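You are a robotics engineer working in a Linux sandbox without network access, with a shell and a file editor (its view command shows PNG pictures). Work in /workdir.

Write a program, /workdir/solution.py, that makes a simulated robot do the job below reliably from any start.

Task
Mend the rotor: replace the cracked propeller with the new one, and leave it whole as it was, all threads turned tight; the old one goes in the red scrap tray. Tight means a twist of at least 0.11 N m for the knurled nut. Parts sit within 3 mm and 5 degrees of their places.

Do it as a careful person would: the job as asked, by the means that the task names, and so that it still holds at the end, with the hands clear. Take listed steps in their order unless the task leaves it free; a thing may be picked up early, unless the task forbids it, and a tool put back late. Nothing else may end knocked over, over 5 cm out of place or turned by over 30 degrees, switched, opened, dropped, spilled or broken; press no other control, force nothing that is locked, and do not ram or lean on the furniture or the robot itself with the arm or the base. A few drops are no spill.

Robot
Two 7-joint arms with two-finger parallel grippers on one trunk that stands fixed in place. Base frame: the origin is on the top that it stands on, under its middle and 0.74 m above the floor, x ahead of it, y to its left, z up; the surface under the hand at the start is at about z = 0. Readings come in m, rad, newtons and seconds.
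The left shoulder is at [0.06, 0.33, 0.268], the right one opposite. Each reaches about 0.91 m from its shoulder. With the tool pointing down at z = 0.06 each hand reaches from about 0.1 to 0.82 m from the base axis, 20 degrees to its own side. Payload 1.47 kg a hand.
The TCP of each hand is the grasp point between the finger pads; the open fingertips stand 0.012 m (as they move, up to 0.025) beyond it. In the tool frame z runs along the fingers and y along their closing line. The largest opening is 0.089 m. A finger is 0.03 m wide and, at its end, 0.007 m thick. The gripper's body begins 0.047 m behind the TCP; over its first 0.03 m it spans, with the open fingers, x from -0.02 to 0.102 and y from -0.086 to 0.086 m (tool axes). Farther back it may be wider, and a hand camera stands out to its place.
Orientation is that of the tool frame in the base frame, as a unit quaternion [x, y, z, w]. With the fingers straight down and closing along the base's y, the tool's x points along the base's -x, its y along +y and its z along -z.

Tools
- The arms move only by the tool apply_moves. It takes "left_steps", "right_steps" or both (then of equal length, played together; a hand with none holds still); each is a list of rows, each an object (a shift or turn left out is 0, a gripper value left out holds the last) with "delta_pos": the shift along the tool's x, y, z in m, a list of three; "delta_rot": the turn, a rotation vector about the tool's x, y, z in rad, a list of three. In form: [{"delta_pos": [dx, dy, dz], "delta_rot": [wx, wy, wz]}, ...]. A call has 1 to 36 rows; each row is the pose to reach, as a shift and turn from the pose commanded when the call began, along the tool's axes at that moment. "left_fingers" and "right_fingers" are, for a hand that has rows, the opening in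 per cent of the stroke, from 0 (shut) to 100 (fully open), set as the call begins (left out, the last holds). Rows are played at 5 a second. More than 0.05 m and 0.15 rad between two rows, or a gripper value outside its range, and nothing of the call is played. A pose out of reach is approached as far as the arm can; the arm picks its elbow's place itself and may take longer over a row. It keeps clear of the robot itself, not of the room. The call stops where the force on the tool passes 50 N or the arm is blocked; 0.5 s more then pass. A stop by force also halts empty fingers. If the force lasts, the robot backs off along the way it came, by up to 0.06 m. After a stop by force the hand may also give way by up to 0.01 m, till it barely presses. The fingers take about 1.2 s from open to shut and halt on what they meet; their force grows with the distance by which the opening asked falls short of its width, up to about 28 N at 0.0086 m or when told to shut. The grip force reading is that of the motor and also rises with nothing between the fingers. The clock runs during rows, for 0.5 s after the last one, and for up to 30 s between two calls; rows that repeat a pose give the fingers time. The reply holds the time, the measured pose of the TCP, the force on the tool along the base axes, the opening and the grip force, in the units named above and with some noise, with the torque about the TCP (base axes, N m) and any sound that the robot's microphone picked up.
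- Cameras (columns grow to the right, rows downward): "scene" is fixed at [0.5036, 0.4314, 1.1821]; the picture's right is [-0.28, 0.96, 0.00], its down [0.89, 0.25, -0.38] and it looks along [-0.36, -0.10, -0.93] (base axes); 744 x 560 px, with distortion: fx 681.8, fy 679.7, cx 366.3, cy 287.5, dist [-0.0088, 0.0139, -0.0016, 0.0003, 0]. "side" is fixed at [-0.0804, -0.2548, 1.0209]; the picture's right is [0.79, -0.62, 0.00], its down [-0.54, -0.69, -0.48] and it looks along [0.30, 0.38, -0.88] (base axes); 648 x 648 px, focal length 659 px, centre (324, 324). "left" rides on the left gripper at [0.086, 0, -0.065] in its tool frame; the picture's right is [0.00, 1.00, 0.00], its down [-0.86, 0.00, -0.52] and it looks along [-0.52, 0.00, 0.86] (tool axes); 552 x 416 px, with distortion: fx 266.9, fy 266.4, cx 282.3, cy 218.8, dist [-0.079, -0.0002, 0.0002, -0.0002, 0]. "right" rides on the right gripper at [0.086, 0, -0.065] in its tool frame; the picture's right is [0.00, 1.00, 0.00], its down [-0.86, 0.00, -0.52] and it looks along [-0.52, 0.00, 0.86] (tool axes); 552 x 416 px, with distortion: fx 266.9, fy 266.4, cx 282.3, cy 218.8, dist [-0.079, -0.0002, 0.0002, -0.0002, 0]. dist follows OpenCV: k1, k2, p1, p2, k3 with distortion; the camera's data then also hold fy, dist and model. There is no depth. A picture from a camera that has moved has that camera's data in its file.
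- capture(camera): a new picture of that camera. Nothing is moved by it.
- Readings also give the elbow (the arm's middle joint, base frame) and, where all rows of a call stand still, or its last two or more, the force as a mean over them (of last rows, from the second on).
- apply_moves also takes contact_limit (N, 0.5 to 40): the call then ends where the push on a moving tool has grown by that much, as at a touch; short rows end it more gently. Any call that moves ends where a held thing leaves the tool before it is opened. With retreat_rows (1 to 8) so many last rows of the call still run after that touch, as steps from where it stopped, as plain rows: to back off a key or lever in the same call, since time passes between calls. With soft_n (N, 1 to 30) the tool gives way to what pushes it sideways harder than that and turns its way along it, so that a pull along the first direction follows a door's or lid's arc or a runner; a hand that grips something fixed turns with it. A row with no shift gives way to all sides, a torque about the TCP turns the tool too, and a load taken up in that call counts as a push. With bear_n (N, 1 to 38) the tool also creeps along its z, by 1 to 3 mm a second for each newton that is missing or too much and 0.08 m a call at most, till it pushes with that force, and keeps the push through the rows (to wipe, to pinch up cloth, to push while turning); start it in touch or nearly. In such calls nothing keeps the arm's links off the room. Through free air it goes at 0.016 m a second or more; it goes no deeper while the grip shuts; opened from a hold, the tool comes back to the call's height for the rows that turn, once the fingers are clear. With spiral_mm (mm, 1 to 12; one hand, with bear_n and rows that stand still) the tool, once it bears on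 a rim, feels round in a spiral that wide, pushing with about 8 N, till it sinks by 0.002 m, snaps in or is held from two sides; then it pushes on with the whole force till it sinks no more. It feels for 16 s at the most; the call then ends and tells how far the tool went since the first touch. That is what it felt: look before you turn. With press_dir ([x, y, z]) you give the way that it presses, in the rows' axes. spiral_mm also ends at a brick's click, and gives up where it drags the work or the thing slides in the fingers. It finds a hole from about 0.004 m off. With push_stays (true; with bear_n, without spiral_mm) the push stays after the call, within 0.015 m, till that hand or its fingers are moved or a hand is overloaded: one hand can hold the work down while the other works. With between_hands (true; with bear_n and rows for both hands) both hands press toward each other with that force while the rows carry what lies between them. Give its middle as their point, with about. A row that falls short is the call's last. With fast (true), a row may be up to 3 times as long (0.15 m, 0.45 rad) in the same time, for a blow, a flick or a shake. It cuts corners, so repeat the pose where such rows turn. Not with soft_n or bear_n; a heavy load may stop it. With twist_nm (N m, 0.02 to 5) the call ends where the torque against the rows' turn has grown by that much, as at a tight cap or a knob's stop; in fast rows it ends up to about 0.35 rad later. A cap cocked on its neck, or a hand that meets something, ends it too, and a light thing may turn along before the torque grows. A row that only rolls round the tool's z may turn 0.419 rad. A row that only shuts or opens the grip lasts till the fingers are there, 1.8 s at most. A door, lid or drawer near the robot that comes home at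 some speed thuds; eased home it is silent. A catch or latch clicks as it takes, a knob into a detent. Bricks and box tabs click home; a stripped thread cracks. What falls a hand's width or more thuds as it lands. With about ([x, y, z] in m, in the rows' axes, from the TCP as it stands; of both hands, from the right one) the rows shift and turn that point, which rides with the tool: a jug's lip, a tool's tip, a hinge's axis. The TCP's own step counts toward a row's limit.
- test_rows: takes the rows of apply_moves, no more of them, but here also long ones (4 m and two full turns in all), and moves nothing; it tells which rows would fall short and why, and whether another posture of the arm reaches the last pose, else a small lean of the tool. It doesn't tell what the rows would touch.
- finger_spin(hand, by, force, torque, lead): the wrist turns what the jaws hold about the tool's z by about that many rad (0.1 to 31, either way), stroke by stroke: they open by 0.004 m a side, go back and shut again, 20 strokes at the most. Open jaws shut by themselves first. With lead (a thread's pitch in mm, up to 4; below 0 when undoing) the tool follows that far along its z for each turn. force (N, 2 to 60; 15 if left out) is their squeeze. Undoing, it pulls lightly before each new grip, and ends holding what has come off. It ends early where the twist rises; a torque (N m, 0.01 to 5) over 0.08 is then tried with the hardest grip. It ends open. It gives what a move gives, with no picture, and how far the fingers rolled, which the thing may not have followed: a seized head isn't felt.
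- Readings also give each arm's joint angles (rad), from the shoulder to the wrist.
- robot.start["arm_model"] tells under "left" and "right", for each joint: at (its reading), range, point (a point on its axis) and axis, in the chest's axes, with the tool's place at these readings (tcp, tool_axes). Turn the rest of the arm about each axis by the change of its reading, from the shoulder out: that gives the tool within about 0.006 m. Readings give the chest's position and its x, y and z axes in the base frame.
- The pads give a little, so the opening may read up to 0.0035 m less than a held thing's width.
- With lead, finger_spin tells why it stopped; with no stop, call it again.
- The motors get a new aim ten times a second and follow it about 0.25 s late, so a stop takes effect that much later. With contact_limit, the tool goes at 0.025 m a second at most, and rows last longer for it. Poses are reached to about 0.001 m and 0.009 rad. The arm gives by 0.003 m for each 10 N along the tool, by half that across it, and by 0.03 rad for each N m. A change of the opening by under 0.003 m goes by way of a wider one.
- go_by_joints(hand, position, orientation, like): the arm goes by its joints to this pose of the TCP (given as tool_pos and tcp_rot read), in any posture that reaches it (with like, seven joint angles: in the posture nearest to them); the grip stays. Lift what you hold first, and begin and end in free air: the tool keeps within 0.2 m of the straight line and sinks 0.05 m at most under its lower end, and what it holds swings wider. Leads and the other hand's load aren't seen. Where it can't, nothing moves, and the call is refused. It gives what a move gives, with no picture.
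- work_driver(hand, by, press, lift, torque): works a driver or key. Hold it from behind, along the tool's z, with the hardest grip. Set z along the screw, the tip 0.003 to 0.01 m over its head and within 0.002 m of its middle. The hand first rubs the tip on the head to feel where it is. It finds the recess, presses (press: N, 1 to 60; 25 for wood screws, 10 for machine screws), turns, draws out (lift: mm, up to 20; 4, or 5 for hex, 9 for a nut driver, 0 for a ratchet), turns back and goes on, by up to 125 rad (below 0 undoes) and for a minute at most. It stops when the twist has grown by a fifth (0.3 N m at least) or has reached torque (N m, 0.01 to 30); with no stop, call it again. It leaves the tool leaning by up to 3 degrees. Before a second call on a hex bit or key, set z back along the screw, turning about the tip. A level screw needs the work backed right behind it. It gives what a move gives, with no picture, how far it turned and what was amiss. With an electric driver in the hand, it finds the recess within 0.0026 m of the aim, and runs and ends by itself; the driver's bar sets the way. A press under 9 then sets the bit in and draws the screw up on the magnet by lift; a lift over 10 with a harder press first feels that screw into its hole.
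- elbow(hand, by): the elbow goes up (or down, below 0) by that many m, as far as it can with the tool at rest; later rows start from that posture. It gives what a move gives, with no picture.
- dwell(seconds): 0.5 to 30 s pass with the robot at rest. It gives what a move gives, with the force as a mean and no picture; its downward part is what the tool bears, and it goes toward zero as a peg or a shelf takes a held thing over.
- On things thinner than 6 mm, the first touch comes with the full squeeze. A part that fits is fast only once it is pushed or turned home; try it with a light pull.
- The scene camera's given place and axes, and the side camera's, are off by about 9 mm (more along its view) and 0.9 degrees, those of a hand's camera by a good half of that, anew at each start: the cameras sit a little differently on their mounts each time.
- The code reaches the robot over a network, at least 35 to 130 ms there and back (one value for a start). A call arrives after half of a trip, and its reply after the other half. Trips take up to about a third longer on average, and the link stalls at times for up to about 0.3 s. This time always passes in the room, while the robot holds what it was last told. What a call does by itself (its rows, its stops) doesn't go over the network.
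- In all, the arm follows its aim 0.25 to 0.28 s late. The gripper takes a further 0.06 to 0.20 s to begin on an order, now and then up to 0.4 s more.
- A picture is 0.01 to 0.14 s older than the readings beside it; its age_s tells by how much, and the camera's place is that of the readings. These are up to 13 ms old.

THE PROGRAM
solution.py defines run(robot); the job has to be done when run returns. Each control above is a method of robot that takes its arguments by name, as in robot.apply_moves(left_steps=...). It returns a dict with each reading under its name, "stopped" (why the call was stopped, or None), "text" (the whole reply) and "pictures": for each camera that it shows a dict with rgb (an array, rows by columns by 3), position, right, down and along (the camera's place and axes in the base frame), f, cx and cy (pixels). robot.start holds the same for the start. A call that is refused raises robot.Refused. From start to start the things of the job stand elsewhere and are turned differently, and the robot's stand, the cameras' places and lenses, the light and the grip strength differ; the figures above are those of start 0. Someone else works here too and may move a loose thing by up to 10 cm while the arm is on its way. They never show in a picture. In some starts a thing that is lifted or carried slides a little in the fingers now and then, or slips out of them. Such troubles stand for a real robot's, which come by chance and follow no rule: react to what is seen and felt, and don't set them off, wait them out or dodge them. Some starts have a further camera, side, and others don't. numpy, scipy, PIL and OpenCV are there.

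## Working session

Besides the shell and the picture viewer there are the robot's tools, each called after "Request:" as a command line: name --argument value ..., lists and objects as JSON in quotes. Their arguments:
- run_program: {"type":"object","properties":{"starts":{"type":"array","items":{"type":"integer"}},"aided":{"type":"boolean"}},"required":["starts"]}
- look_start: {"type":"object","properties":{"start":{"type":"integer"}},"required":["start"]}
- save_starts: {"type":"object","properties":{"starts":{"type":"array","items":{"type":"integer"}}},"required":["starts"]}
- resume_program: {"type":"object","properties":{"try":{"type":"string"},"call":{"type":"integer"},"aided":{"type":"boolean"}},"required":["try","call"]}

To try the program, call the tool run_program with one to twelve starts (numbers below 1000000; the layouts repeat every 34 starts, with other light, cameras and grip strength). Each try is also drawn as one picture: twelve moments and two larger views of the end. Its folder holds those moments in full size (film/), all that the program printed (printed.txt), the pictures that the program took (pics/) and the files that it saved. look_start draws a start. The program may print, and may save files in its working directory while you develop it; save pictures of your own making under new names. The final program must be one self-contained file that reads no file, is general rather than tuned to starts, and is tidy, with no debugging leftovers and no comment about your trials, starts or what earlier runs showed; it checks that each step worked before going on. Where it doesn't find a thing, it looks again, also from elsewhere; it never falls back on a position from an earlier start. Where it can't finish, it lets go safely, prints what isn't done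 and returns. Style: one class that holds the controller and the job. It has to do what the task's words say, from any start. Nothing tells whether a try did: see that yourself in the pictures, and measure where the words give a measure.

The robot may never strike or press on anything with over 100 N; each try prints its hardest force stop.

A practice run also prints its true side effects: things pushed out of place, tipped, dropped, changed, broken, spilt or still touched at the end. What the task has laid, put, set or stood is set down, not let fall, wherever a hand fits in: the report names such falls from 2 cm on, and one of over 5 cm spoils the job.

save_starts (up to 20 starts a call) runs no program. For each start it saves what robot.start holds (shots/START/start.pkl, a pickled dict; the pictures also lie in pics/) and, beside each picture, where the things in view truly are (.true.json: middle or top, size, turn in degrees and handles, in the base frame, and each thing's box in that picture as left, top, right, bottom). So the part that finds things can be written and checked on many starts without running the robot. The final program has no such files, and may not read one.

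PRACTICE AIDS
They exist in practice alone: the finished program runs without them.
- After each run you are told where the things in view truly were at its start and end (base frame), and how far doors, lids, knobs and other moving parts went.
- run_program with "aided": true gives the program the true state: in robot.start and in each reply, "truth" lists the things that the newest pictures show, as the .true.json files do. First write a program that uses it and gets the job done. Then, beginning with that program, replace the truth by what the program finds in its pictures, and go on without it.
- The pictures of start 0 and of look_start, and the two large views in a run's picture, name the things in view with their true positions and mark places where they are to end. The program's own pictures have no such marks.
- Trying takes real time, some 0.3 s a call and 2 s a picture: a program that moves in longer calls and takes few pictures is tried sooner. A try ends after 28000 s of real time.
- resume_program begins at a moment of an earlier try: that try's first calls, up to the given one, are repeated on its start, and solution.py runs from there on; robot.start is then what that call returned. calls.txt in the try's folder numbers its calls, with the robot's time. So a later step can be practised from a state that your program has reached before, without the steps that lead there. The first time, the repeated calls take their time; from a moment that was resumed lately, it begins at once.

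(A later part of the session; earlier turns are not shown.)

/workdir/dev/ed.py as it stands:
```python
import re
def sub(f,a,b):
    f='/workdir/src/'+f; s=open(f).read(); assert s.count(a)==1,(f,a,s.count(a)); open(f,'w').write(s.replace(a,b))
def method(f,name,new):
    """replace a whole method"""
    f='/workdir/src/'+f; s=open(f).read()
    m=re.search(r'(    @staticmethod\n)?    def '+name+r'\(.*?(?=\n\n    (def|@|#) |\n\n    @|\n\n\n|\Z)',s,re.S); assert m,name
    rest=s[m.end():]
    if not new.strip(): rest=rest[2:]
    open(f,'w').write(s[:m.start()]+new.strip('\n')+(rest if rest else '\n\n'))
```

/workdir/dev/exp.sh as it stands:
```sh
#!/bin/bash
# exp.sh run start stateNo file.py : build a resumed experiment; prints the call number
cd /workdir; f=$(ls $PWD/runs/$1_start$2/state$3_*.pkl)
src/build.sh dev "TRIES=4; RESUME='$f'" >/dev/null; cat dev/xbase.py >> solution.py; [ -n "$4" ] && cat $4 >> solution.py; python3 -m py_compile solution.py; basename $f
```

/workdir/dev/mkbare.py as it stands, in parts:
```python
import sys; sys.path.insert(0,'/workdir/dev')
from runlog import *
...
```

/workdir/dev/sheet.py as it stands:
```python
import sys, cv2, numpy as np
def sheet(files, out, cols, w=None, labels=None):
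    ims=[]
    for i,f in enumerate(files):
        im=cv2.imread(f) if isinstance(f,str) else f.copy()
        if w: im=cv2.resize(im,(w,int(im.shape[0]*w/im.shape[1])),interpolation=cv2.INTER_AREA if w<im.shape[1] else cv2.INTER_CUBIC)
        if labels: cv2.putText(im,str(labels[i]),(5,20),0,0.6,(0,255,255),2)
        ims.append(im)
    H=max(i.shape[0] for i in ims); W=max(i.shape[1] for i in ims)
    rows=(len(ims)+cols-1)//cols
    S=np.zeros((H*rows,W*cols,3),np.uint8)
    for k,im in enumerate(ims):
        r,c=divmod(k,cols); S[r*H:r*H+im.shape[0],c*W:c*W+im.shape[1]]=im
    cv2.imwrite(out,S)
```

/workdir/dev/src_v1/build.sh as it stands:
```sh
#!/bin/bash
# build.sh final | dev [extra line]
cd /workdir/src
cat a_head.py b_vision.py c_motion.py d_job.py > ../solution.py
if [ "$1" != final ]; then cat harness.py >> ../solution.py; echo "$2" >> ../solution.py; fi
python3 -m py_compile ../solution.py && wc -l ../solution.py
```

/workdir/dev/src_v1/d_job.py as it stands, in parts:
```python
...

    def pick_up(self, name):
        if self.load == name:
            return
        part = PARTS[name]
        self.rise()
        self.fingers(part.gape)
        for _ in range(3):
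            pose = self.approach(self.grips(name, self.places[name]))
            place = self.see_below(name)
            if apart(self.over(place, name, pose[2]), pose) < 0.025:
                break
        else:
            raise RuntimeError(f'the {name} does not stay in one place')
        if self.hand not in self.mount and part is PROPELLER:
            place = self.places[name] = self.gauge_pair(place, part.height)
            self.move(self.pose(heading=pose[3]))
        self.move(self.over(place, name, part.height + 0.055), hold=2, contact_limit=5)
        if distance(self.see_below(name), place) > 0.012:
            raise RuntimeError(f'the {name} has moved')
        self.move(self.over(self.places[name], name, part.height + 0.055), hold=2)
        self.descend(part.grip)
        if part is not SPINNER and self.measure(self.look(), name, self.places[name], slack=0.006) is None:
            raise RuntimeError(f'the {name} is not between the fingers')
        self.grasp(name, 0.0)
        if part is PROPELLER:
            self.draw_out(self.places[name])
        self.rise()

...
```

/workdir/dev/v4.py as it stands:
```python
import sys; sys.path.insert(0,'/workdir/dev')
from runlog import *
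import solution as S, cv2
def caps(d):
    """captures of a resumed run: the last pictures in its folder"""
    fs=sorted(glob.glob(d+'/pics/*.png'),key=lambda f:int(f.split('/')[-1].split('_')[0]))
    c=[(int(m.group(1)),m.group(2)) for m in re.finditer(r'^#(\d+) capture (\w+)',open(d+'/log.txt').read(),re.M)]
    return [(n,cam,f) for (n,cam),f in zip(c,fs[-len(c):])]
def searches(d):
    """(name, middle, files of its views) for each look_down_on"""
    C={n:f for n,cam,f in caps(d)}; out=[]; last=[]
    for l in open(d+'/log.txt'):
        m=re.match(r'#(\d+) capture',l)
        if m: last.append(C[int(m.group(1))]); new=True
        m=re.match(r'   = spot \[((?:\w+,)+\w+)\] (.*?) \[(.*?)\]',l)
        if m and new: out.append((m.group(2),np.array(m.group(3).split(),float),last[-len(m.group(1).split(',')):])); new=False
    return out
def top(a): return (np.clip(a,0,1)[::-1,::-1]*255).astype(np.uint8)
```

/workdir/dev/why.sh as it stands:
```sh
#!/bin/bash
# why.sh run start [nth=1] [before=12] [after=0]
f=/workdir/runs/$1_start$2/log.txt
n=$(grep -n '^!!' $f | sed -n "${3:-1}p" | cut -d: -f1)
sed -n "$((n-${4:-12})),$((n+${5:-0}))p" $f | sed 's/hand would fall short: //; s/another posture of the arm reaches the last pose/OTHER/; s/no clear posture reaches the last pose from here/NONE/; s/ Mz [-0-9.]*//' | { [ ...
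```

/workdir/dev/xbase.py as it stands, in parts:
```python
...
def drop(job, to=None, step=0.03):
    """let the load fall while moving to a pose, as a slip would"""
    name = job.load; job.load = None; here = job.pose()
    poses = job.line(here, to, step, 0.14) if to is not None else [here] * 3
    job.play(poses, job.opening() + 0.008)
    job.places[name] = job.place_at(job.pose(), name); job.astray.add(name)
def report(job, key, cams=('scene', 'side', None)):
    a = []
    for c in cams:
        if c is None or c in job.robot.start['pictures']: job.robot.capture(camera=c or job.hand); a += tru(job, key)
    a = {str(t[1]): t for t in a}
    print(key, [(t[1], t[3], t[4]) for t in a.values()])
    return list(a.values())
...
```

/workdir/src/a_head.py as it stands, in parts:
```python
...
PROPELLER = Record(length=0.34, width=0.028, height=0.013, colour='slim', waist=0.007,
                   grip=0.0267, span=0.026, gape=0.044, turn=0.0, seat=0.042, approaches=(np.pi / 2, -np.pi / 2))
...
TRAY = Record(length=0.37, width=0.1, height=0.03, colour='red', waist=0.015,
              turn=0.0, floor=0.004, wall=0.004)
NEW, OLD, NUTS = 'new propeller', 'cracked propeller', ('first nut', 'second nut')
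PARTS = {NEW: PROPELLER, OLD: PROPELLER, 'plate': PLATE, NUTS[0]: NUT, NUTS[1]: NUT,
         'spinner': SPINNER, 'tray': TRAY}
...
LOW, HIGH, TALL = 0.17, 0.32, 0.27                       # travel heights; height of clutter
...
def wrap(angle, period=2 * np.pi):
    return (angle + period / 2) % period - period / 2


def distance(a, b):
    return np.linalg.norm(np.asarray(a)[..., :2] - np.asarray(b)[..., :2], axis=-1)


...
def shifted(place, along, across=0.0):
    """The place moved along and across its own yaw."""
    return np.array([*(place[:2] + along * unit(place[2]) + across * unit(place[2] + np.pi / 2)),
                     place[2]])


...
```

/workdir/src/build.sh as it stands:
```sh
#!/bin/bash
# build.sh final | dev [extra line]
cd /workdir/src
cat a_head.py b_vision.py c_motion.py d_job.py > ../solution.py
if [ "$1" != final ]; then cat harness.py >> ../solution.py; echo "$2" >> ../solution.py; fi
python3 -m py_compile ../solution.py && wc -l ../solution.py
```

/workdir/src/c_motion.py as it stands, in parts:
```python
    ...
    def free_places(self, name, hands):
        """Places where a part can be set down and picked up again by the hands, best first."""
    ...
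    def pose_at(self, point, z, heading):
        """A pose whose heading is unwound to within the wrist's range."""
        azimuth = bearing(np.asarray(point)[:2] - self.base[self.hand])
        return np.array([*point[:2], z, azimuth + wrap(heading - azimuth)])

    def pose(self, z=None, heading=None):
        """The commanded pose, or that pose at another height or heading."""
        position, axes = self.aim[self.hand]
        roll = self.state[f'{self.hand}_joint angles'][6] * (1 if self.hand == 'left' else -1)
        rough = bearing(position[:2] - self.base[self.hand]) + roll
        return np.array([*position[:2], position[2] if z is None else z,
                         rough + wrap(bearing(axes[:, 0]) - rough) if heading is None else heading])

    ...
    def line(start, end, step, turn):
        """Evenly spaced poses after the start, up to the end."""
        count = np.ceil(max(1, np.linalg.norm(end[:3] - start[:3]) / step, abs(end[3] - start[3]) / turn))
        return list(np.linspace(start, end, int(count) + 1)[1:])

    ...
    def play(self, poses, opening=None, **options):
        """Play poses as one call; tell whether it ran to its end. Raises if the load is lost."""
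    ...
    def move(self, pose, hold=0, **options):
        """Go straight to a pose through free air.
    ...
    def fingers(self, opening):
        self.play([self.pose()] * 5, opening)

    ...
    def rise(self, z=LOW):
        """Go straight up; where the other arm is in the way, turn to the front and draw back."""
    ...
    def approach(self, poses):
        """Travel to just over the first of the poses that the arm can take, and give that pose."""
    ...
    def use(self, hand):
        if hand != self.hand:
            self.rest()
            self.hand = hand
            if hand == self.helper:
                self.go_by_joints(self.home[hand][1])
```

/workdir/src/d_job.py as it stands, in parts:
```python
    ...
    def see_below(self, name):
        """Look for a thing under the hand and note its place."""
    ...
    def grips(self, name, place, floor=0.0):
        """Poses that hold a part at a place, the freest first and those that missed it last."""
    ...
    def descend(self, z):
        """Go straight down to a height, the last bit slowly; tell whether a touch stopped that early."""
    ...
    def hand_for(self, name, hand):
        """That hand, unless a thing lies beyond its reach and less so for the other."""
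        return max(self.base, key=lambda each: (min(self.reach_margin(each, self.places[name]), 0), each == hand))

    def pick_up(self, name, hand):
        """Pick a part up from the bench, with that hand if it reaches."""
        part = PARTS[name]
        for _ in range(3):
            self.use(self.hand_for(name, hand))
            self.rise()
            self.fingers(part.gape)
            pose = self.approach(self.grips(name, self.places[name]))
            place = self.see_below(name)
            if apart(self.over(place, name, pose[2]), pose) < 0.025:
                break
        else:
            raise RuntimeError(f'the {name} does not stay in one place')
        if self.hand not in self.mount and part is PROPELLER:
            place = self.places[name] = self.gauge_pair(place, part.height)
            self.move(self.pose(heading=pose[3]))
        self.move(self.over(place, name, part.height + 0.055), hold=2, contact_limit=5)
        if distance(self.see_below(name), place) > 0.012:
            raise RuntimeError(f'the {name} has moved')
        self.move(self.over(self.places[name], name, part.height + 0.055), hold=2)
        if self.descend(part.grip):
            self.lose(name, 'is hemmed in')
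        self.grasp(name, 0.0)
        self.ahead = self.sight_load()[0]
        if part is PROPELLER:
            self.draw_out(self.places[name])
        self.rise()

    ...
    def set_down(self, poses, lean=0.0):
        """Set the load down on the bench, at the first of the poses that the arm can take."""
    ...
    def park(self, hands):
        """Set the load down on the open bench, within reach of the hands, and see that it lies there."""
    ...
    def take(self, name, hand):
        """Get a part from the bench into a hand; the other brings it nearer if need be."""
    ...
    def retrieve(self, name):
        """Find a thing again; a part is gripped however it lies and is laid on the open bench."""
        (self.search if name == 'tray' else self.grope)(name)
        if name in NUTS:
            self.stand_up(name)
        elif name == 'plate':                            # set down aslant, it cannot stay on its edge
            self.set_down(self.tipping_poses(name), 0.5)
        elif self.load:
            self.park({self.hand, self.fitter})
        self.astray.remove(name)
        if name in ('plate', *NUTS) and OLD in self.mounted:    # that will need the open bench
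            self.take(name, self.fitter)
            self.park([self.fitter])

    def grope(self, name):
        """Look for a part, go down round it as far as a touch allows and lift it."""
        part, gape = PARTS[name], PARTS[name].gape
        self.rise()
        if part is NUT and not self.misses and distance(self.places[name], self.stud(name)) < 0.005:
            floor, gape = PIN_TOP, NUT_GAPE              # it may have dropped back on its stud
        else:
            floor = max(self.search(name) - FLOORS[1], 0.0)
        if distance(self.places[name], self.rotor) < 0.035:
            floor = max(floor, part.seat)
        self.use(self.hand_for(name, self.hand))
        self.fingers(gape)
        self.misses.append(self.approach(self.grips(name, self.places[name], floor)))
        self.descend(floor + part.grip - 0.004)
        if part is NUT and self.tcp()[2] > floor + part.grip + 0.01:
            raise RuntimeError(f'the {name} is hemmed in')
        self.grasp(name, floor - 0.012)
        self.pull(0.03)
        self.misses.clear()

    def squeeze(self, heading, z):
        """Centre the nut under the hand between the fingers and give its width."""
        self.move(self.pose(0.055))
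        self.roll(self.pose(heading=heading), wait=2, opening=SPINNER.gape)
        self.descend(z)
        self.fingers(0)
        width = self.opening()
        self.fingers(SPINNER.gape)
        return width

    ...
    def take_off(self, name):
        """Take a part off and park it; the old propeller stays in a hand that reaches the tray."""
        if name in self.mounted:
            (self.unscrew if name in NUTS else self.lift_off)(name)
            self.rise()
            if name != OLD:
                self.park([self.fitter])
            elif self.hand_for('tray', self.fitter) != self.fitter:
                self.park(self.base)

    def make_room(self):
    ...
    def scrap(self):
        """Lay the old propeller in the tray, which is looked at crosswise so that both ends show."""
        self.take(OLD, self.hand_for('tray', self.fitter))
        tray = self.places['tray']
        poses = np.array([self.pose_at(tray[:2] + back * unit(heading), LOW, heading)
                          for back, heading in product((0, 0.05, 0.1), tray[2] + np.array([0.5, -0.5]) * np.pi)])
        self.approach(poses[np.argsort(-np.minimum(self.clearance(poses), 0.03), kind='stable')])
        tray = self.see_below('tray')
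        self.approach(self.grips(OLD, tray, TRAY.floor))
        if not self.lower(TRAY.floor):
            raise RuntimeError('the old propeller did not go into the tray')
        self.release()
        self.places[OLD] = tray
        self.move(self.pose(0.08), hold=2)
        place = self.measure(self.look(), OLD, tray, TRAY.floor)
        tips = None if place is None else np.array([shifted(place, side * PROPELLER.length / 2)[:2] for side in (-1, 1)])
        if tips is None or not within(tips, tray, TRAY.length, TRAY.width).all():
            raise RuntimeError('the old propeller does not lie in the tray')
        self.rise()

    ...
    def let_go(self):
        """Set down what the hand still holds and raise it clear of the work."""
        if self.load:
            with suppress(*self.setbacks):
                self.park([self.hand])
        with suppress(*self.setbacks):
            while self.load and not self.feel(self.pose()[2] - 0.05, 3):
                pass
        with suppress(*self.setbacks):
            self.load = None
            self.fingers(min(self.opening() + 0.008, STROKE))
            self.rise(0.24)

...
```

View /tmp/a.png

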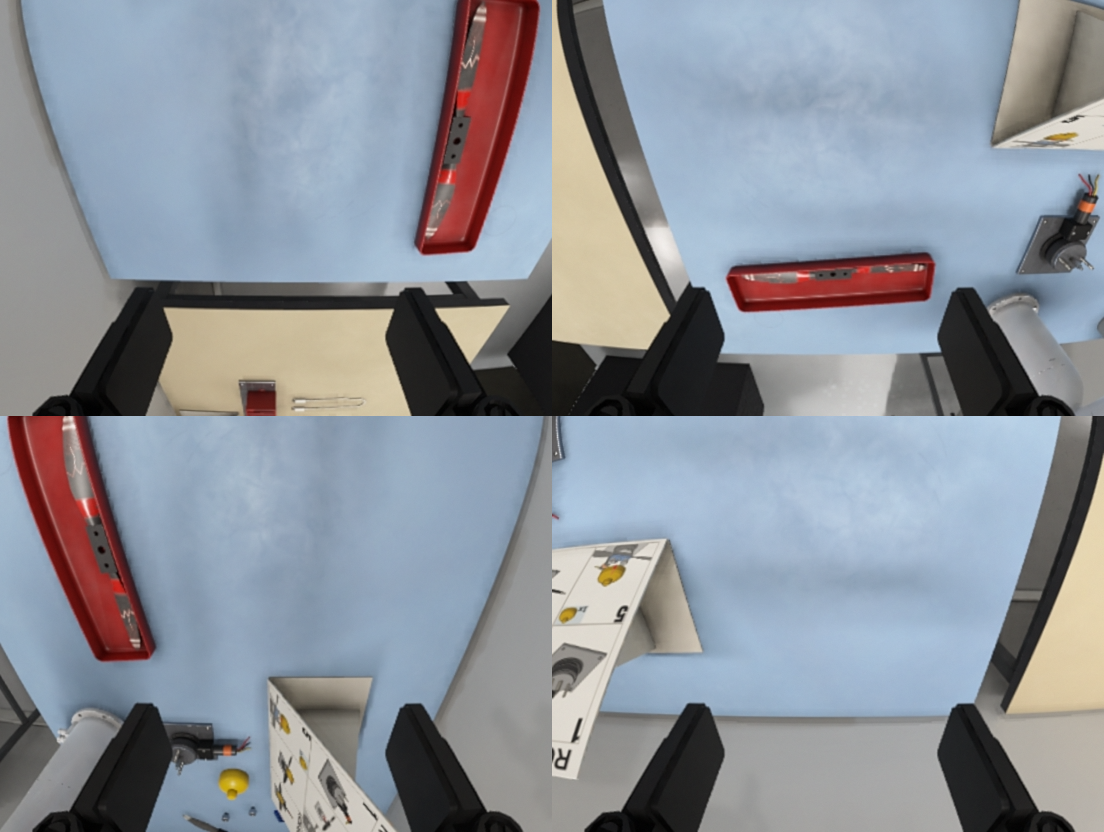

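```bash
cd /workdir; cat > /tmp/e.py <<'EOF'
import sys; sys.path.insert(0,'/workdir/dev')
from ed import *
sub('d_job.py',"""        self.use(self.hand_for(name, self.hand))
        self.fingers(gape)
""","""        self.use(self.hand_for(name, self.hand))
        if name == OLD:
            self.slide_from_wall()
        self.fingers(gape)
""")
sub('d_job.py',"""    def squeeze(self""","""    def slide_from_wall(self):
        \"\"\"If the old propeller lies along a wall of the tray, press on its hub and draw it to the middle.\"\"\"
        tray, place = self.places['tray'], self.places[OLD]
        if 0.008 < distance(tray, place) < TRAY.width / 2 and abs(wrap(place[2] - tray[2], np.pi)) < 0.3:
            place[:2] += 0.15 * (tray - place)[:2]
            self.fingers(0)
            self.approach(self.grips(OLD, place))
            self.descend(TRAY.floor + PROPELLER.grip)
            self.play(self.line(self.pose(), self.pose() + [*(tray - place)[:2], 0, 0], 0.004, 1), bear_n=4)
            place[:2] = tray[:2]
            self.rise()

    def squeeze(self""")
EOF
python3 /tmp/e.py; cat > dev/x4.py <<'EOF'
def EXPERIMENT(job):
    job.take(OLD, 'left')
    for off in (0.03, -0.029):
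        tray = job.places['tray']
        job.approach([job.pose_at(tray[:2], LOW, tray[2] + s * np.pi / 2) for s in (1, -1)]); tray = job.see_below('tray')
        job.approach(job.grips(OLD, shifted(tray, 0, off * 0.6), 0.004)); job.move(job.pose(0.06)); job.move(np.array([*shifted(tray, 0, off)[:2], *job.pose()[2:]]), hold=2)
        drop(job); job.rise(0.25)
        report(job, 'cracked', ('scene', None)); report(job, 'scrap', ('scene', None))
        job.grope(OLD); report(job, 'cracked', ('scene', None)); report(job, 'scrap', ('scene', None))
        job.park(['left']); job.astray.clear(); job.take(OLD, 'left')
    job.scrap()
EOF
dev/exp.sh 040 8 09 dev/x4.py
```

```text
state09_256.pkl
```

Request:
resume_program --try "040_start8" --call 256 --aided true

```text
start 8: the program ran to its end; ended at 832 s after 224 calls; force stops 0; side effects: none; picture: runs/054_start8/film.png
truly, at the start (base frame, m): new propeller middle [0.243, -0.012, 0.007], turned -175.0 degrees; clamp plate middle [0.245, 0.3, 0.059], turned -90.0 degrees; spinner middle [0.245, 0.3, 0.091], turned -90.0 degrees; cracked propeller middle [0.245, 0.3, 0.049], turned -90.0 degrees; red scrap tray top [0.281, 0.692, 0.004], turned -103.0 degrees; rotor leaflet middle [0.552, 0.308, 0.133], turned -79.0 degrees
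truly, at the end (base frame, m): new propeller middle [0.243, -0.012, 0.007], turned -175.0 degrees; clamp plate middle [0.44, 0.081, 0.004], turned 90.0 degrees; knurled nut middle [0.181, 0.08, 0.01], turned -109.0 degrees; knurled nut middle [0.301, 0.079, 0.01], turned -19.0 degrees; spinner middle [0.359, 0.16, 0.028], turned -120.0 degrees; cracked propeller middle [0.295, 0.689, 0.011], turned 76.0 degrees; red scrap tray top [0.29, 0.692, 0.004], turned -104.0 degrees; scrap tray middle [0.29, 0.692, 0.015], turned -104.0 degrees; notepad middle [0.64, -0.27, 0.004], turned -96.0 degrees
cracked [([0.254, 0.697, 0.011], -102.0, 0)]
scrap [(None, -103.0, None), ([0.281, 0.692, 0.015], -103.0, 0)]
cracked [([0.284, 0.687, 0.039], -103.0, 0)]
scrap [(None, -104.0, None), ([0.289, 0.691, 0.015], -104.0, 0)]
cracked [([0.316, 0.685, 0.011], -106.0, 0)]
scrap [(None, -104.0, None), ([0.289, 0.691, 0.015], -104.0, 0)]
cracked [([0.296, 0.69, 0.039], -106.0, 0), ([0.296, 0.69, 0.038], -106.0, 0)]
scrap [(None, -104.0, None), ([0.29, 0.692, 0.015], -104.0, 0)]
calls 480 sim 832 real 309 cpu 20
```

```bash
cd /workdir; cat > /tmp/e.py <<'EOF'
import sys; sys.path.insert(0,'/workdir/dev')
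from ed import *
sub('d_job.py',"""    def pick_up(self, name, hand):""","""    def bearer(self, name):
        \"\"\"The hand that takes a part to where it is to end.\"\"\"
        return self.hand_for('tray', self.fitter) if name == OLD else self.fitter

    def pick_up(self, name, hand):""")
method('d_job.py','park','''
    def park(self):
        """Set the load down on the open bench, within its bearer's reach, and see that it lies there."""
        name = self.load
        places = self.free_places(name, {self.hand, self.bearer(name)})
        self.set_down([pose for place in places for pose in self.grips(name, place)[:2]])
        self.move(self.pose(PARTS[name].height + 0.055), hold=2)
        if name not in self.astray:
            self.see_below(name)
        self.rise()
''')
method('d_job.py','take','''
    def take(self, name):
        """Get a part from the bench into its bearer's hand; the other hand brings it nearer if need be."""
        for _ in range(3):
            if not self.load:
                self.pick_up(name)
            if self.hand == self.bearer(name):
                return
            self.park()
        raise RuntimeError(f'the {name} stays out of reach')
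''')
sub('d_job.py','''    def pick_up(self, name, hand):
        """Pick a part up from the bench, with that hand if it reaches."""''','''    def pick_up(self, name):
        """Pick a part up from the bench, with its bearer if that reaches."""''')
sub('d_job.py',"self.use(self.hand_for(name, hand))","self.use(self.hand_for(name, self.bearer(name)))")
sub('d_job.py',"""        elif self.load:
            self.park({self.hand, self.fitter})
""","""        elif self.load:
            self.park()
""")
sub('d_job.py',"""            self.take(name, self.fitter)
            self.park([self.fitter])
""","""            self.take(name)
            self.park()
""")
sub('d_job.py',"""        self.take(name, self.fitter)
        self.approach([self.rotor_grips""","""        self.take(name)
        self.approach([self.rotor_grips""")
sub('d_job.py',"self.take(name, self.fitter)","self.take(name)")
sub('d_job.py',"""            if name != OLD:
                self.park([self.fitter])
            elif self.hand_for('tray', self.fitter) != self.fitter:
                self.park(self.base)
""","""            if name != OLD or self.bearer(OLD) != self.fitter:
                self.park()
""")
sub('d_job.py',"if self.hand_for('tray', self.fitter) != self.fitter:","if self.bearer(OLD) != self.fitter:")
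sub('d_job.py',"self.take(OLD, self.hand_for('tray', self.fitter))","self.take(OLD)")
sub('d_job.py',"self.park({self.hand, self.fitter})","self.park()")
sub('d_job.py',"self.park([self.hand])","self.park()")
EOF
python3 /tmp/e.py; grep -n 'park(\|take(\|pick_up(' src/d_job.py | wc -l; src/build.sh dev "TRIES=6"
```

```text
14
1445 ../solution.py
```

Request:
run_program --starts '[100,101,102,103,104,105,106,107,108,109,110,111]' --aided true

```text
start 100: the program ran to its end; ended at 1041 s after 577 calls; force stops 0; side effects: none; picture: runs/055_start100/film.png
truly, at the start (base frame, m): new propeller middle [0.148, 0.012, 0.007], turned -73.0 degrees; clamp plate middle [0.245, 0.3, 0.059], turned -90.0 degrees; spinner middle [0.245, 0.3, 0.091], turned -90.0 degrees; cracked propeller middle [0.245, 0.3, 0.049], turned -90.0 degrees; red scrap tray top [0.283, 0.73, 0.004], turned -100.0 degrees; rotor leaflet middle [0.538, 0.317, 0.133], turned -105.0 degrees
truly, at the end (base frame, m): new propeller middle [0.245, 0.3, 0.049], turned 90.0 degrees; spinner middle [0.245, 0.3, 0.091], turned -90.0 degrees; cracked propeller middle [0.286, 0.729, 0.011], turned -100.0 degrees; red scrap tray top [0.283, 0.73, 0.004], turned -100.0 degrees; rotor leaflet middle [0.538, 0.317, 0.133], turned -105.0 degrees; scrap tray middle [0.283, 0.73, 0.015], turned -100.0 degrees
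The rotor is mended and the cracked propeller lies in the scrap tray.
calls 577 sim 1041 real 962 cpu 46

start 101: the program ran to its end; ended at 1189 s after 647 calls; force stops 0; side effects: none; picture: runs/055_start101/film.png
truly, at the start (base frame, m): new propeller middle [0.294, 0.077, 0.007], turned -90.0 degrees; spinner middle [0.195, 0.25, 0.091], turned -90.0 degrees; cracked propeller middle [0.195, 0.25, 0.049], turned -90.0 degrees; red scrap tray top [0.235, 0.648, 0.004], turned -88.0 degrees; rotor leaflet middle [0.48, 0.385, 0.133], turned -106.0 degrees; scrap tray middle [0.235, 0.648, 0.015], turned -88.0 degrees
truly, at the end (base frame, m): new propeller middle [0.195, 0.25, 0.049], turned -90.0 degrees; spinner middle [0.195, 0.25, 0.091], turned -90.0 degrees; cracked propeller middle [0.24, 0.648, 0.011], turned -88.0 degrees; red scrap tray top [0.235, 0.648, 0.004], turned -88.0 degrees; rotor leaflet middle [0.486, 0.389, 0.133], turned -105.0 degrees
Trying again: the cracked propeller is hemmed in.
The rotor is mended and the cracked propeller lies in the scrap tray.
calls 647 sim 1189 real 1126 cpu 52

start 102: the program ran to its end; ended at 1207 s after 646 calls; force stops 0; side effects: none; picture: runs/055_start102/film.png
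truly, at the start (base frame, m): new propeller middle [0.201, -0.092, 0.007], turned 48.0 degrees; spinner middle [0.195, 0.25, 0.091], turned -90.0 degrees; cracked propeller middle [0.195, 0.25, 0.049], turned -90.0 degrees; red scrap tray top [0.154, 0.679, 0.004], turned -88.0 degrees; rotor leaflet middle [0.468, 0.302, 0.133], turned -70.0 degrees
truly, at the end (base frame, m): new propeller middle [0.195, 0.25, 0.049], turned 90.0 degrees; clamp plate middle [0.195, 0.25, 0.059], turned -90.0 degrees; knurled nut middle [0.195, 0.272, 0.073], turned 38.0 degrees; knurled nut middle [0.195, 0.228, 0.073], turned 39.0 degrees; spinner middle [0.195, 0.25, 0.091], turned -90.0 degrees; cracked propeller middle [0.159, 0.681, 0.011], turned -88.0 degrees; red scrap tray top [0.154, 0.679, 0.004], turned -88.0 degrees; rotor leaflet middle [0.468, 0.302, 0.133], turned -70.0 degrees
Trying again: the new propeller does not show where it was.
The rotor is mended and the cracked propeller lies in the scrap tray.
calls 646 sim 1207 real 1107 cpu 52

start 103: the program ran to its end; ended at 1285 s after 701 calls; force stops 0; side effects: none; picture: runs/055_start103/film.png
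truly, at the start (base frame, m): new propeller middle [0.172, -0.106, 0.007], turned -67.0 degrees; spinner middle [0.245, 0.3, 0.091], turned -90.0 degrees; cracked propeller middle [0.245, 0.3, 0.049], turned -90.0 degrees; red scrap tray top [0.173, 0.689, 0.004], turned -71.0 degrees; rotor leaflet middle [0.496, 0.386, 0.133], turned -80.0 degrees; scrap tray middle [0.173, 0.689, 0.015], turned -71.0 degrees
truly, at the end (base frame, m): new propeller middle [0.245, 0.3, 0.049], turned 89.0 degrees; clamp plate middle [0.245, 0.301, 0.059], turned -91.0 degrees; knurled nut middle [0.245, 0.278, 0.073], turned -23.0 degrees; spinner middle [0.245, 0.3, 0.091], turned -91.0 degrees; cracked propeller middle [0.179, 0.688, 0.011], turned -71.0 degrees; red scrap tray top [0.173, 0.689, 0.004], turned -71.0 degrees; rotor leaflet middle [0.496, 0.386, 0.133], turned -80.0 degrees; scrap tray middle [0.173, 0.689, 0.015], turned -71.0 degrees
Trying again: the plate slipped out of the fingers.
Trying again: the plate is not between the fingers.
The rotor is mended and the cracked propeller lies in the scrap tray.
calls 701 sim 1285 real 1151 cpu 55

start 104: the program ran to its end; ended at 1315 s after 691 calls; force stops 0; side effects: none; picture: runs/055_start104/film.png
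truly, at the start (base frame, m): new propeller middle [0.307, -0.076, 0.007], turned -96.0 degrees; spinner middle [0.245, 0.3, 0.091], turned -90.0 degrees; cracked propeller middle [0.245, 0.3, 0.049], turned -90.0 degrees; red scrap tray top [0.284, 0.694, 0.004], turned -76.0 degrees; rotor leaflet middle [0.528, 0.219, 0.133], turned -82.0 degrees; scrap tray middle [0.284, 0.694, 0.015], turned -76.0 degrees
truly, at the end (base frame, m): new propeller middle [0.245, 0.3, 0.049], turned 90.0 degrees; spinner middle [0.245, 0.3, 0.091], turned -92.0 degrees; cracked propeller middle [0.288, 0.695, 0.011], turned 103.0 degrees; red scrap tray top [0.284, 0.694, 0.004], turned -76.0 degrees; rotor leaflet middle [0.528, 0.219, 0.133], turned -82.0 degrees; scrap tray middle [0.284, 0.694, 0.015], turned -76.0 degrees
Trying again: the first nut slipped out of the fingers.
Trying again: the new propeller is not between the fingers.
The rotor is mended and the cracked propeller lies in the scrap tray.
calls 691 sim 1315 real 1151 cpu 56

start 105: the program ran to its end; ended at 1006 s after 562 calls; force stops 0; side effects: none; picture: runs/055_start105/film.png
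truly, at the start (base frame, m): new propeller middle [0.273, -0.001, 0.007], turned -111.0 degrees; clamp plate middle [0.245, 0.25, 0.059], turned -90.0 degrees; spinner middle [0.245, 0.25, 0.091], turned -90.0 degrees; cracked propeller middle [0.245, 0.25, 0.049], turned -90.0 degrees; red scrap tray top [0.146, 0.59, 0.004], turned -88.0 degrees; rotor leaflet middle [0.568, 0.166, 0.133], turned -102.0 degrees
truly, at the end (base frame, m): new propeller middle [0.245, 0.25, 0.049], turned -91.0 degrees; clamp plate middle [0.245, 0.25, 0.059], turned -90.0 degrees; knurled nut middle [0.245, 0.272, 0.073], turned -16.0 degrees; knurled nut middle [0.189, 0.209, 0.018], turned -1.0 degrees; spinner middle [0.161, 0.04, 0.028], turned -95.0 degrees; cracked propeller middle [0.15, 0.593, 0.011], turned -88.0 degrees; red scrap tray top [0.146, 0.59, 0.004], turned -88.0 degrees; rotor leaflet middle [0.568, 0.166, 0.133], turned -102.0 degrees; scrap tray middle [0.146, 0.59, 0.015], turned -88.0 degrees
Trying again: the fingers did not shut on the second nut.
Trying again: the fingers did not shut on the second nut.
Trying again: the fingers did not shut on the second nut.
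Trying again: the fingers did not shut on the second nut.
Trying again: the fingers did not shut on the second nut.
Stopped: the fingers did not shut on the second nut. Not done: screw on the second nut; tighten the first nut; tighten the second nut; fit the spinner.
calls 562 sim 1006 real 924 cpu 47

start 106: the program ran to its end; ended at 1198 s after 630 calls; force stops 0; side effects: none; picture: runs/055_start106/film.png
truly, at the start (base frame, m): new propeller middle [0.258, -0.077, 0.007], turned 128.0 degrees; spinner middle [0.245, 0.3, 0.091], turned -90.0 degrees; cracked propeller middle [0.245, 0.3, 0.049], turned -90.0 degrees; red scrap tray top [0.157, 0.689, 0.004], turned -99.0 degrees; rotor leaflet middle [0.502, 0.335, 0.133], turned -103.0 degrees
truly, at the end (base frame, m): new propeller middle [0.245, 0.3, 0.049], turned -90.0 degrees; knurled nut middle [0.245, 0.322, 0.073], turned -25.0 degrees; knurled nut middle [0.245, 0.278, 0.073], turned -19.0 degrees; spinner middle [0.245, 0.3, 0.091], turned -90.0 degrees; cracked propeller middle [0.16, 0.688, 0.011], turned 81.0 degrees; red scrap tray top [0.157, 0.689, 0.004], turned -99.0 degrees; rotor leaflet middle [0.502, 0.335, 0.133], turned -103.0 degrees; scrap tray middle [0.157, 0.689, 0.015], turned -99.0 degrees
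The rotor is mended and the cracked propeller lies in the scrap tray.
calls 630 sim 1198 real 1093 cpu 50

start 107: the program ran to its end; ended at 1299 s after 708 calls; force stops 0; side effects: none; picture: runs/055_start107/film.png
truly, at the start (base frame, m): new propeller middle [0.211, -0.042, 0.007], turned 35.0 degrees; clamp plate middle [0.245, 0.3, 0.059], turned -90.0 degrees; spinner middle [0.245, 0.3, 0.091], turned -90.0 degrees; cracked propeller middle [0.245, 0.3, 0.049], turned -90.0 degrees; red scrap tray top [0.264, 0.691, 0.004], turned -98.0 degrees; rotor leaflet middle [0.501, 0.362, 0.133], turned -91.0 degrees
truly, at the end (base frame, m): new propeller middle [0.245, 0.3, 0.049], turned 90.0 degrees; clamp plate middle [0.245, 0.3, 0.059], turned -90.0 degrees; knurled nut middle [0.245, 0.322, 0.073], turned 39.0 degrees; knurled nut middle [0.245, 0.278, 0.073], turned -23.0 degrees; spinner middle [0.245, 0.3, 0.091], turned -90.0 degrees; cracked propeller middle [0.269, 0.692, 0.011], turned -98.0 degrees; red scrap tray top [0.264, 0.691, 0.004], turned -98.0 degrees; rotor leaflet middle [0.501, 0.362, 0.133], turned -91.0 degrees; scrap tray middle [0.264, 0.691, 0.015], turned -98.0 degrees
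Trying again: the new propeller slipped out of the fingers.
Trying again: the plate has moved.
Trying again: the first nut slipped out of the fingers.
The rotor is mended and the cracked propeller lies in the scrap tray.
calls 708 sim 1299 real 1178 cpu 56

start 108: the program ran to its end; ended at 1066 s after 592 calls; force stops 0; side effects: none; picture: runs/055_start108/film.png
truly, at the start (base frame, m): new propeller middle [0.202, -0.089, 0.007], turned -111.0 degrees; spinner middle [0.245, 0.3, 0.091], turned -90.0 degrees; cracked propeller middle [0.245, 0.3, 0.049], turned -90.0 degrees; red scrap tray top [0.168, 0.695, 0.004], turned -92.0 degrees; rotor leaflet middle [0.487, 0.366, 0.133], turned -78.0 degrees
truly, at the end (base frame, m): new propeller middle [0.245, 0.3, 0.049], turned -90.0 degrees; clamp plate middle [0.245, 0.3, 0.059], turned -90.0 degrees; knurled nut middle [0.245, 0.322, 0.073], turned -27.0 degrees; knurled nut middle [0.245, 0.278, 0.073], turned -22.0 degrees; spinner middle [0.245, 0.3, 0.091], turned -90.0 degrees; cracked propeller middle [0.173, 0.696, 0.011], turned -92.0 degrees; red scrap tray top [0.168, 0.695, 0.004], turned -92.0 degrees; rotor leaflet middle [0.487, 0.366, 0.133], turned -78.0 degrees; scrap tray middle [0.168, 0.695, 0.015], turned -92.0 degrees
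The rotor is mended and the cracked propeller lies in the scrap tray.
calls 592 sim 1066 real 992 cpu 49

start 109: the program ran to its end; ended at 947 s after 525 calls; force stops 0; side effects: none; picture: runs/055_start109/film.png
truly, at the start (base frame, m): new propeller middle [0.13, -0.583, 0.007], turned 78.0 degrees; clamp plate middle [0.195, -0.15, 0.059], turned -90.0 degrees; spinner middle [0.195, -0.15, 0.091], turned -90.0 degrees; cracked propeller middle [0.195, -0.15, 0.049], turned -90.0 degrees; red scrap tray top [0.217, 0.252, 0.004], turned -99.0 degrees; rotor leaflet middle [0.506, -0.175, 0.133], turned -98.0 degrees; notepad middle [0.59, -0.72, 0.004], turned -96.0 degrees
truly, at the end (base frame, m): new propeller middle [0.195, -0.15, 0.049], turned 90.0 degrees; clamp plate middle [0.195, -0.15, 0.059], turned -90.0 degrees; spinner middle [0.195, -0.15, 0.091], turned -91.0 degrees; cracked propeller middle [0.212, 0.254, 0.011], turned -100.0 degrees; red scrap tray top [0.217, 0.252, 0.004], turned -99.0 degrees; rotor leaflet middle [0.506, -0.175, 0.133], turned -98.0 degrees
The rotor is mended and the cracked propeller lies in the scrap tray.
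calls 525 sim 947 real 897 cpu 44

start 110: the program ran to its end; ended at 1211 s after 654 calls; force stops 0; side effects: none; picture: runs/055_start110/film.png
truly, at the start (base frame, m): new propeller middle [0.243, -0.012, 0.007], turned -175.0 degrees; spinner middle [0.245, 0.3, 0.091], turned -90.0 degrees; cracked propeller middle [0.245, 0.3, 0.049], turned -90.0 degrees; red scrap tray top [0.281, 0.692, 0.004], turned -103.0 degrees; rotor leaflet middle [0.552, 0.308, 0.133], turned -79.0 degrees; scrap tray middle [0.281, 0.692, 0.015], turned -103.0 degrees
truly, at the end (base frame, m): new propeller middle [0.245, 0.3, 0.049], turned -90.0 degrees; knurled nut middle [0.245, 0.322, 0.073], turned -28.0 degrees; spinner middle [0.245, 0.3, 0.091], turned -91.0 degrees; cracked propeller middle [0.287, 0.689, 0.011], turned -103.0 degrees; red scrap tray top [0.281, 0.692, 0.004], turned -103.0 degrees; rotor leaflet middle [0.552, 0.308, 0.133], turned -79.0 degrees; scrap tray middle [0.281, 0.692, 0.015], turned -103.0 degrees
Trying again: the second nut did not take the thread.
The rotor is mended and the cracked propeller lies in the scrap tray.
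calls 654 sim 1211 real 1107 cpu 52

start 111: the program ran to its end; ended at 974 s after 516 calls; force stops 0; side effects: none; picture: runs/055_start111/film.png
truly, at the start (base frame, m): new propeller middle [0.401, -0.539, 0.007], turned -13.0 degrees; spinner middle [0.315, -0.251, 0.091], turned -45.0 degrees; cracked propeller middle [0.315, -0.251, 0.049], turned -45.0 degrees; red scrap tray top [0.16, 0.061, 0.004], turned -46.0 degrees; rotor leaflet middle [0.573, -0.139, 0.133], turned -45.0 degrees; scrap tray middle [0.16, 0.061, 0.015], turned -46.0 degrees
truly, at the end (base frame, m): new propeller middle [0.315, -0.251, 0.049], turned 135.0 degrees; spinner middle [0.315, -0.251, 0.091], turned -46.0 degrees; cracked propeller middle [0.154, 0.056, 0.011], turned -47.0 degrees; red scrap tray top [0.16, 0.061, 0.004], turned -46.0 degrees; rotor leaflet middle [0.573, -0.139, 0.133], turned -45.0 degrees; scrap tray middle [0.16, 0.061, 0.015], turned -46.0 degrees
The rotor is mended and the cracked propeller lies in the scrap tray.
calls 516 sim 974 real 896 cpu 44
```

```bash
cd /workdir; W=200 dev/why.sh 055 105 1 24 0; echo; W=200 dev/why.sh 055 110 1 14 0
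```

```text
   T knurled nut [0.18, 0.139, 0.01] -90.0 0;
   = measure right second nut [0.1794 0.1391 0.2669] 0.0007 -> [0.2029 0.1404 0.2669]
   = sight_load -> [0.0228 0.0034]
#470 t=877 R n=5  [0.1779, 0.1381, 0.1689] psi 15.7 F [0.3, 0.2, -0.3] op 0.0211
#472 t=880 R n=6  [0.2453, 0.2254, 0.1708] psi 0.3 F [0.4, 0.5, 0.1] op 0.0211
   = reach_nut second nut -> [-1.4970,1.5030]
>> start_thread second nut -1.4970 1.5030
#475 t=882 R n=2 {'cl': 4} [0.2456, 0.2272, 0.1211] psi 0.5 F [0.4, 0.2, -0.8] op 0.0211
#476 t=884 R n=5  [0.2465, 0.2275, 0.1211] psi 86.1 F [0.0, -0.3, 0.3] op 0.0211
#477 t=885 R n=3 {'cl': 4} [0.246, 0.2271, 0.1158] psi 86.6 F [-0.4, -0.4, -0.3] op 0.0211
#478 capture right
   T knurled nut [0.246, 0.228, 0.093] -19.0 0;
   = measure right second nut [0.2454 0.2269 1.5039] 0.0846 -> [0.2467 0.2272 1.5039]
   = sight_load -> [0.001  0.0001]
#479 t=887 R n=3  [0.2451, 0.2048, 0.1147] psi 86.6 F [-0.4, -0.4, -0.4] op 0.0211
#480 t=892 R n=26 {'cl': 2.5} [0.2438, 0.2048, 0.0882] psi 86.6 F [0.2, -0.2, 0.0] op 0.0211 ['row 21: touch']
#481 t=894 R n=9 {'bear_n': 3} [0.2272, 0.2107, 0.0883] psi -83.8 F [-17.7, 4.1, 4.4] op 0.0211
#482 t=895 R n=5 {'cl': 5} [0.2322, 0.2036, 0.0866] psi -85.0 F [1.8, -7.8, 1.7] op 0.0211 ['row 3: touch']
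#483 t=898 R n=5 {'f': 34.04} [0.2316, 0.2024, 0.0856] psi -84.8 F [-2.1, -3.3, 0.1] op 0.0303
#484 t=899 R n=3  [0.2275, 0.2089, 0.1062] psi -83.8 F [0.1, -0.2, 0.1] op 0.0303
#485 t=900 R n=3  [0.2454, 0.2266, 0.1047] psi -83.8 F [1.2, 0.3, 0.6] op 0.0303
#486 t=903 R n=12 {'f': 34.04} [0.246, 0.2277, 0.1025] psi 86.3 F [-0.2, 0.6, -0.8] op 0.0303
#487 t=905 R n=4 {'f': 0.0} [0.2465, 0.2275, 0.1022] psi 86.1 F [-0.4, 0.8, 0.2] op 0.0003
#488 t=908 R n=5 {'f': 44.94} [0.2465, 0.2275, 0.1022] psi 86.1 F [-0.6, 0.4, -0.5] op 0.0402
!! screw_on: RuntimeError the fingers did not shut on the second nut

#456 t=843 R n=6  [0.2463, 0.2768, 0.1734] psi -0.1 F [0.8, 0.2, -0.1] op 0.0213
   = reach_nut second nut -> [-1.5054,1.4946]
>> start_thread second nut -1.5054 1.4946
#459 t=846 R n=2 {'cl': 4} [0.2457, 0.277, 0.123] psi -0.1 F [0.7, -0.1, 0.5] op 0.0213
#460 t=847 R n=5  [0.2457, 0.2778, 0.1215] psi 85.5 F [0.3, 0.3, -1.0] op 0.0213
#461 t=848 R n=3 {'cl': 4} [0.2455, 0.2782, 0.1171] psi 85.4 F [-0.3, -0.3, 0.0] op 0.0213
#462 capture right
   T knurled nut [0.245, 0.277, 0.094] -23.0 0;
   = measure right second nut [0.245  0.2786 1.4941] 0.0852 -> [0.2452 0.2781 1.4941]
   = sight_load -> [-0.0007 -0.0004]
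#463 t=850 R n=3  [0.2459, 0.2803, 0.1167] psi 85.4 F [0.1, 0.1, -0.2] op 0.0213
#464 t=853 R n=12 {'cl': 2.5} [0.2466, 0.2809, 0.1028] psi 85.4 F [-0.1, -0.5, 0.2] op 0.0213 ['row 12: touch']
#465 t=855 R n=9 {'bear_n': 3} [0.2464, 0.2808, 0.1027] psi -86.3 F [0.5, -1.1, 4.7] op 0.0213
#466 t=857 R n=5 {'cl': 5} [0.2452, 0.2803, 0.1067] psi -85.9 F [0.4, 0.2, 0.2] op 0.0213
!! start_thread: RuntimeError the second nut did not take the thread
```

```bash
cd /workdir; cat > dev/v9.py <<'EOF'
import sys; sys.path.insert(0,'/workdir/dev')
from v4 import *
from sheet import sheet
rows={}; ims=[]
for d in sorted(sum((glob.glob(f'/workdir/runs/{r}_start*') for r in sys.argv[1:]),[])):
    C={n:f for n,c,f in caps(d)}; ref=None; ctx=''
    for l in open(d+'/log.txt'):
        m=re.match(r'#(\d+) capture',l)
        if m: last=int(m.group(1))
        if l.startswith('>> pick_up'): ctx='pick'
        m=re.match(r'   = measure \w+ (.*?) \[',l)
        if m: name=m.group(1)
        m=re.match(r'   = sight_load -> \[(.*)\]',l)
        if m:
            v=np.array(m.group(1).split(),float)*1000
            if ctx=='pick': ref=(v,last); ctx=''
            elif v.any(): rows.setdefault(name.split()[-1],[]).append((d.split('/')[-1],ref[0],v,C[ref[1]],C[last]))
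for k,r in rows.items():
    a=np.array([x[1] for x in r]); b=np.array([x[2] for x in r])
    print(k,len(r),'ref',np.round(np.median(a,0),1),'line',np.round(np.median(b,0),1),'sd line',np.round(b.std(0),1))
    for x in r:
        if abs(x[1]-x[2]).max()>1.2:
            print('  ',x[0],np.round(x[1],1),np.round(x[2],1))
            if k=='nut': ims+=[cv2.resize(cv2.imread(f)[170:370,182:382],(400,400),interpolation=cv2.INTER_CUBIC) for f in x[3:]]
if ims: sheet(ims[:12],'/tmp/a.png',6,w=300)
EOF
python3 dev/v9.py 052 055
```

```text
propeller 22 ref [ 0.4 -0.1] line [ 0.7 -0.1] sd line [3.2 0.3]
   052_start19 [0.2 0. ] [3.5 0.1]
   052_start49 [12.6 -0.3] [14.1 -0.1]
   055_start100 [ 0.1 -0.3] [ 5.  -0.7]
   055_start103 [-1.2 -0. ] [ 4.4 -0.2]
plate 21 ref [-0.5  0.2] line [ 0.2 -0.1] sd line [1.4 0.4]
   052_start6 [-0.9  0.1] [ 0.5 -0.3]
   055_start103 [0.2 0.5] [ 3.5 -0.3]
   055_start110 [-1.8  0.2] [-0.2  0.4]
   055_start111 [-0.2 -0. ] [ 1.2 -0.3]
nut 45 ref [-0.2  0. ] line [-0.1  0. ] sd line [1.3 0.3]
   052_start0 [-1.1  0.7] [-2.6  0.3]
   052_start14 [-0.2  0.4] [1.3 0.1]
   055_start102 [0.7 0.2] [-1.   0.6]
   055_start103 [-1.7 -0.1] [-4.9  0. ]
   055_start104 [-0.3  0.8] [-2.3  0.6]
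   055_start105 [-2.2  0.7] [-0.7  0. ]
   055_start105 [22.8  3.4] [1.  0.1]
   055_start110 [-2.  -0.4] [-0.7 -0.4]
```

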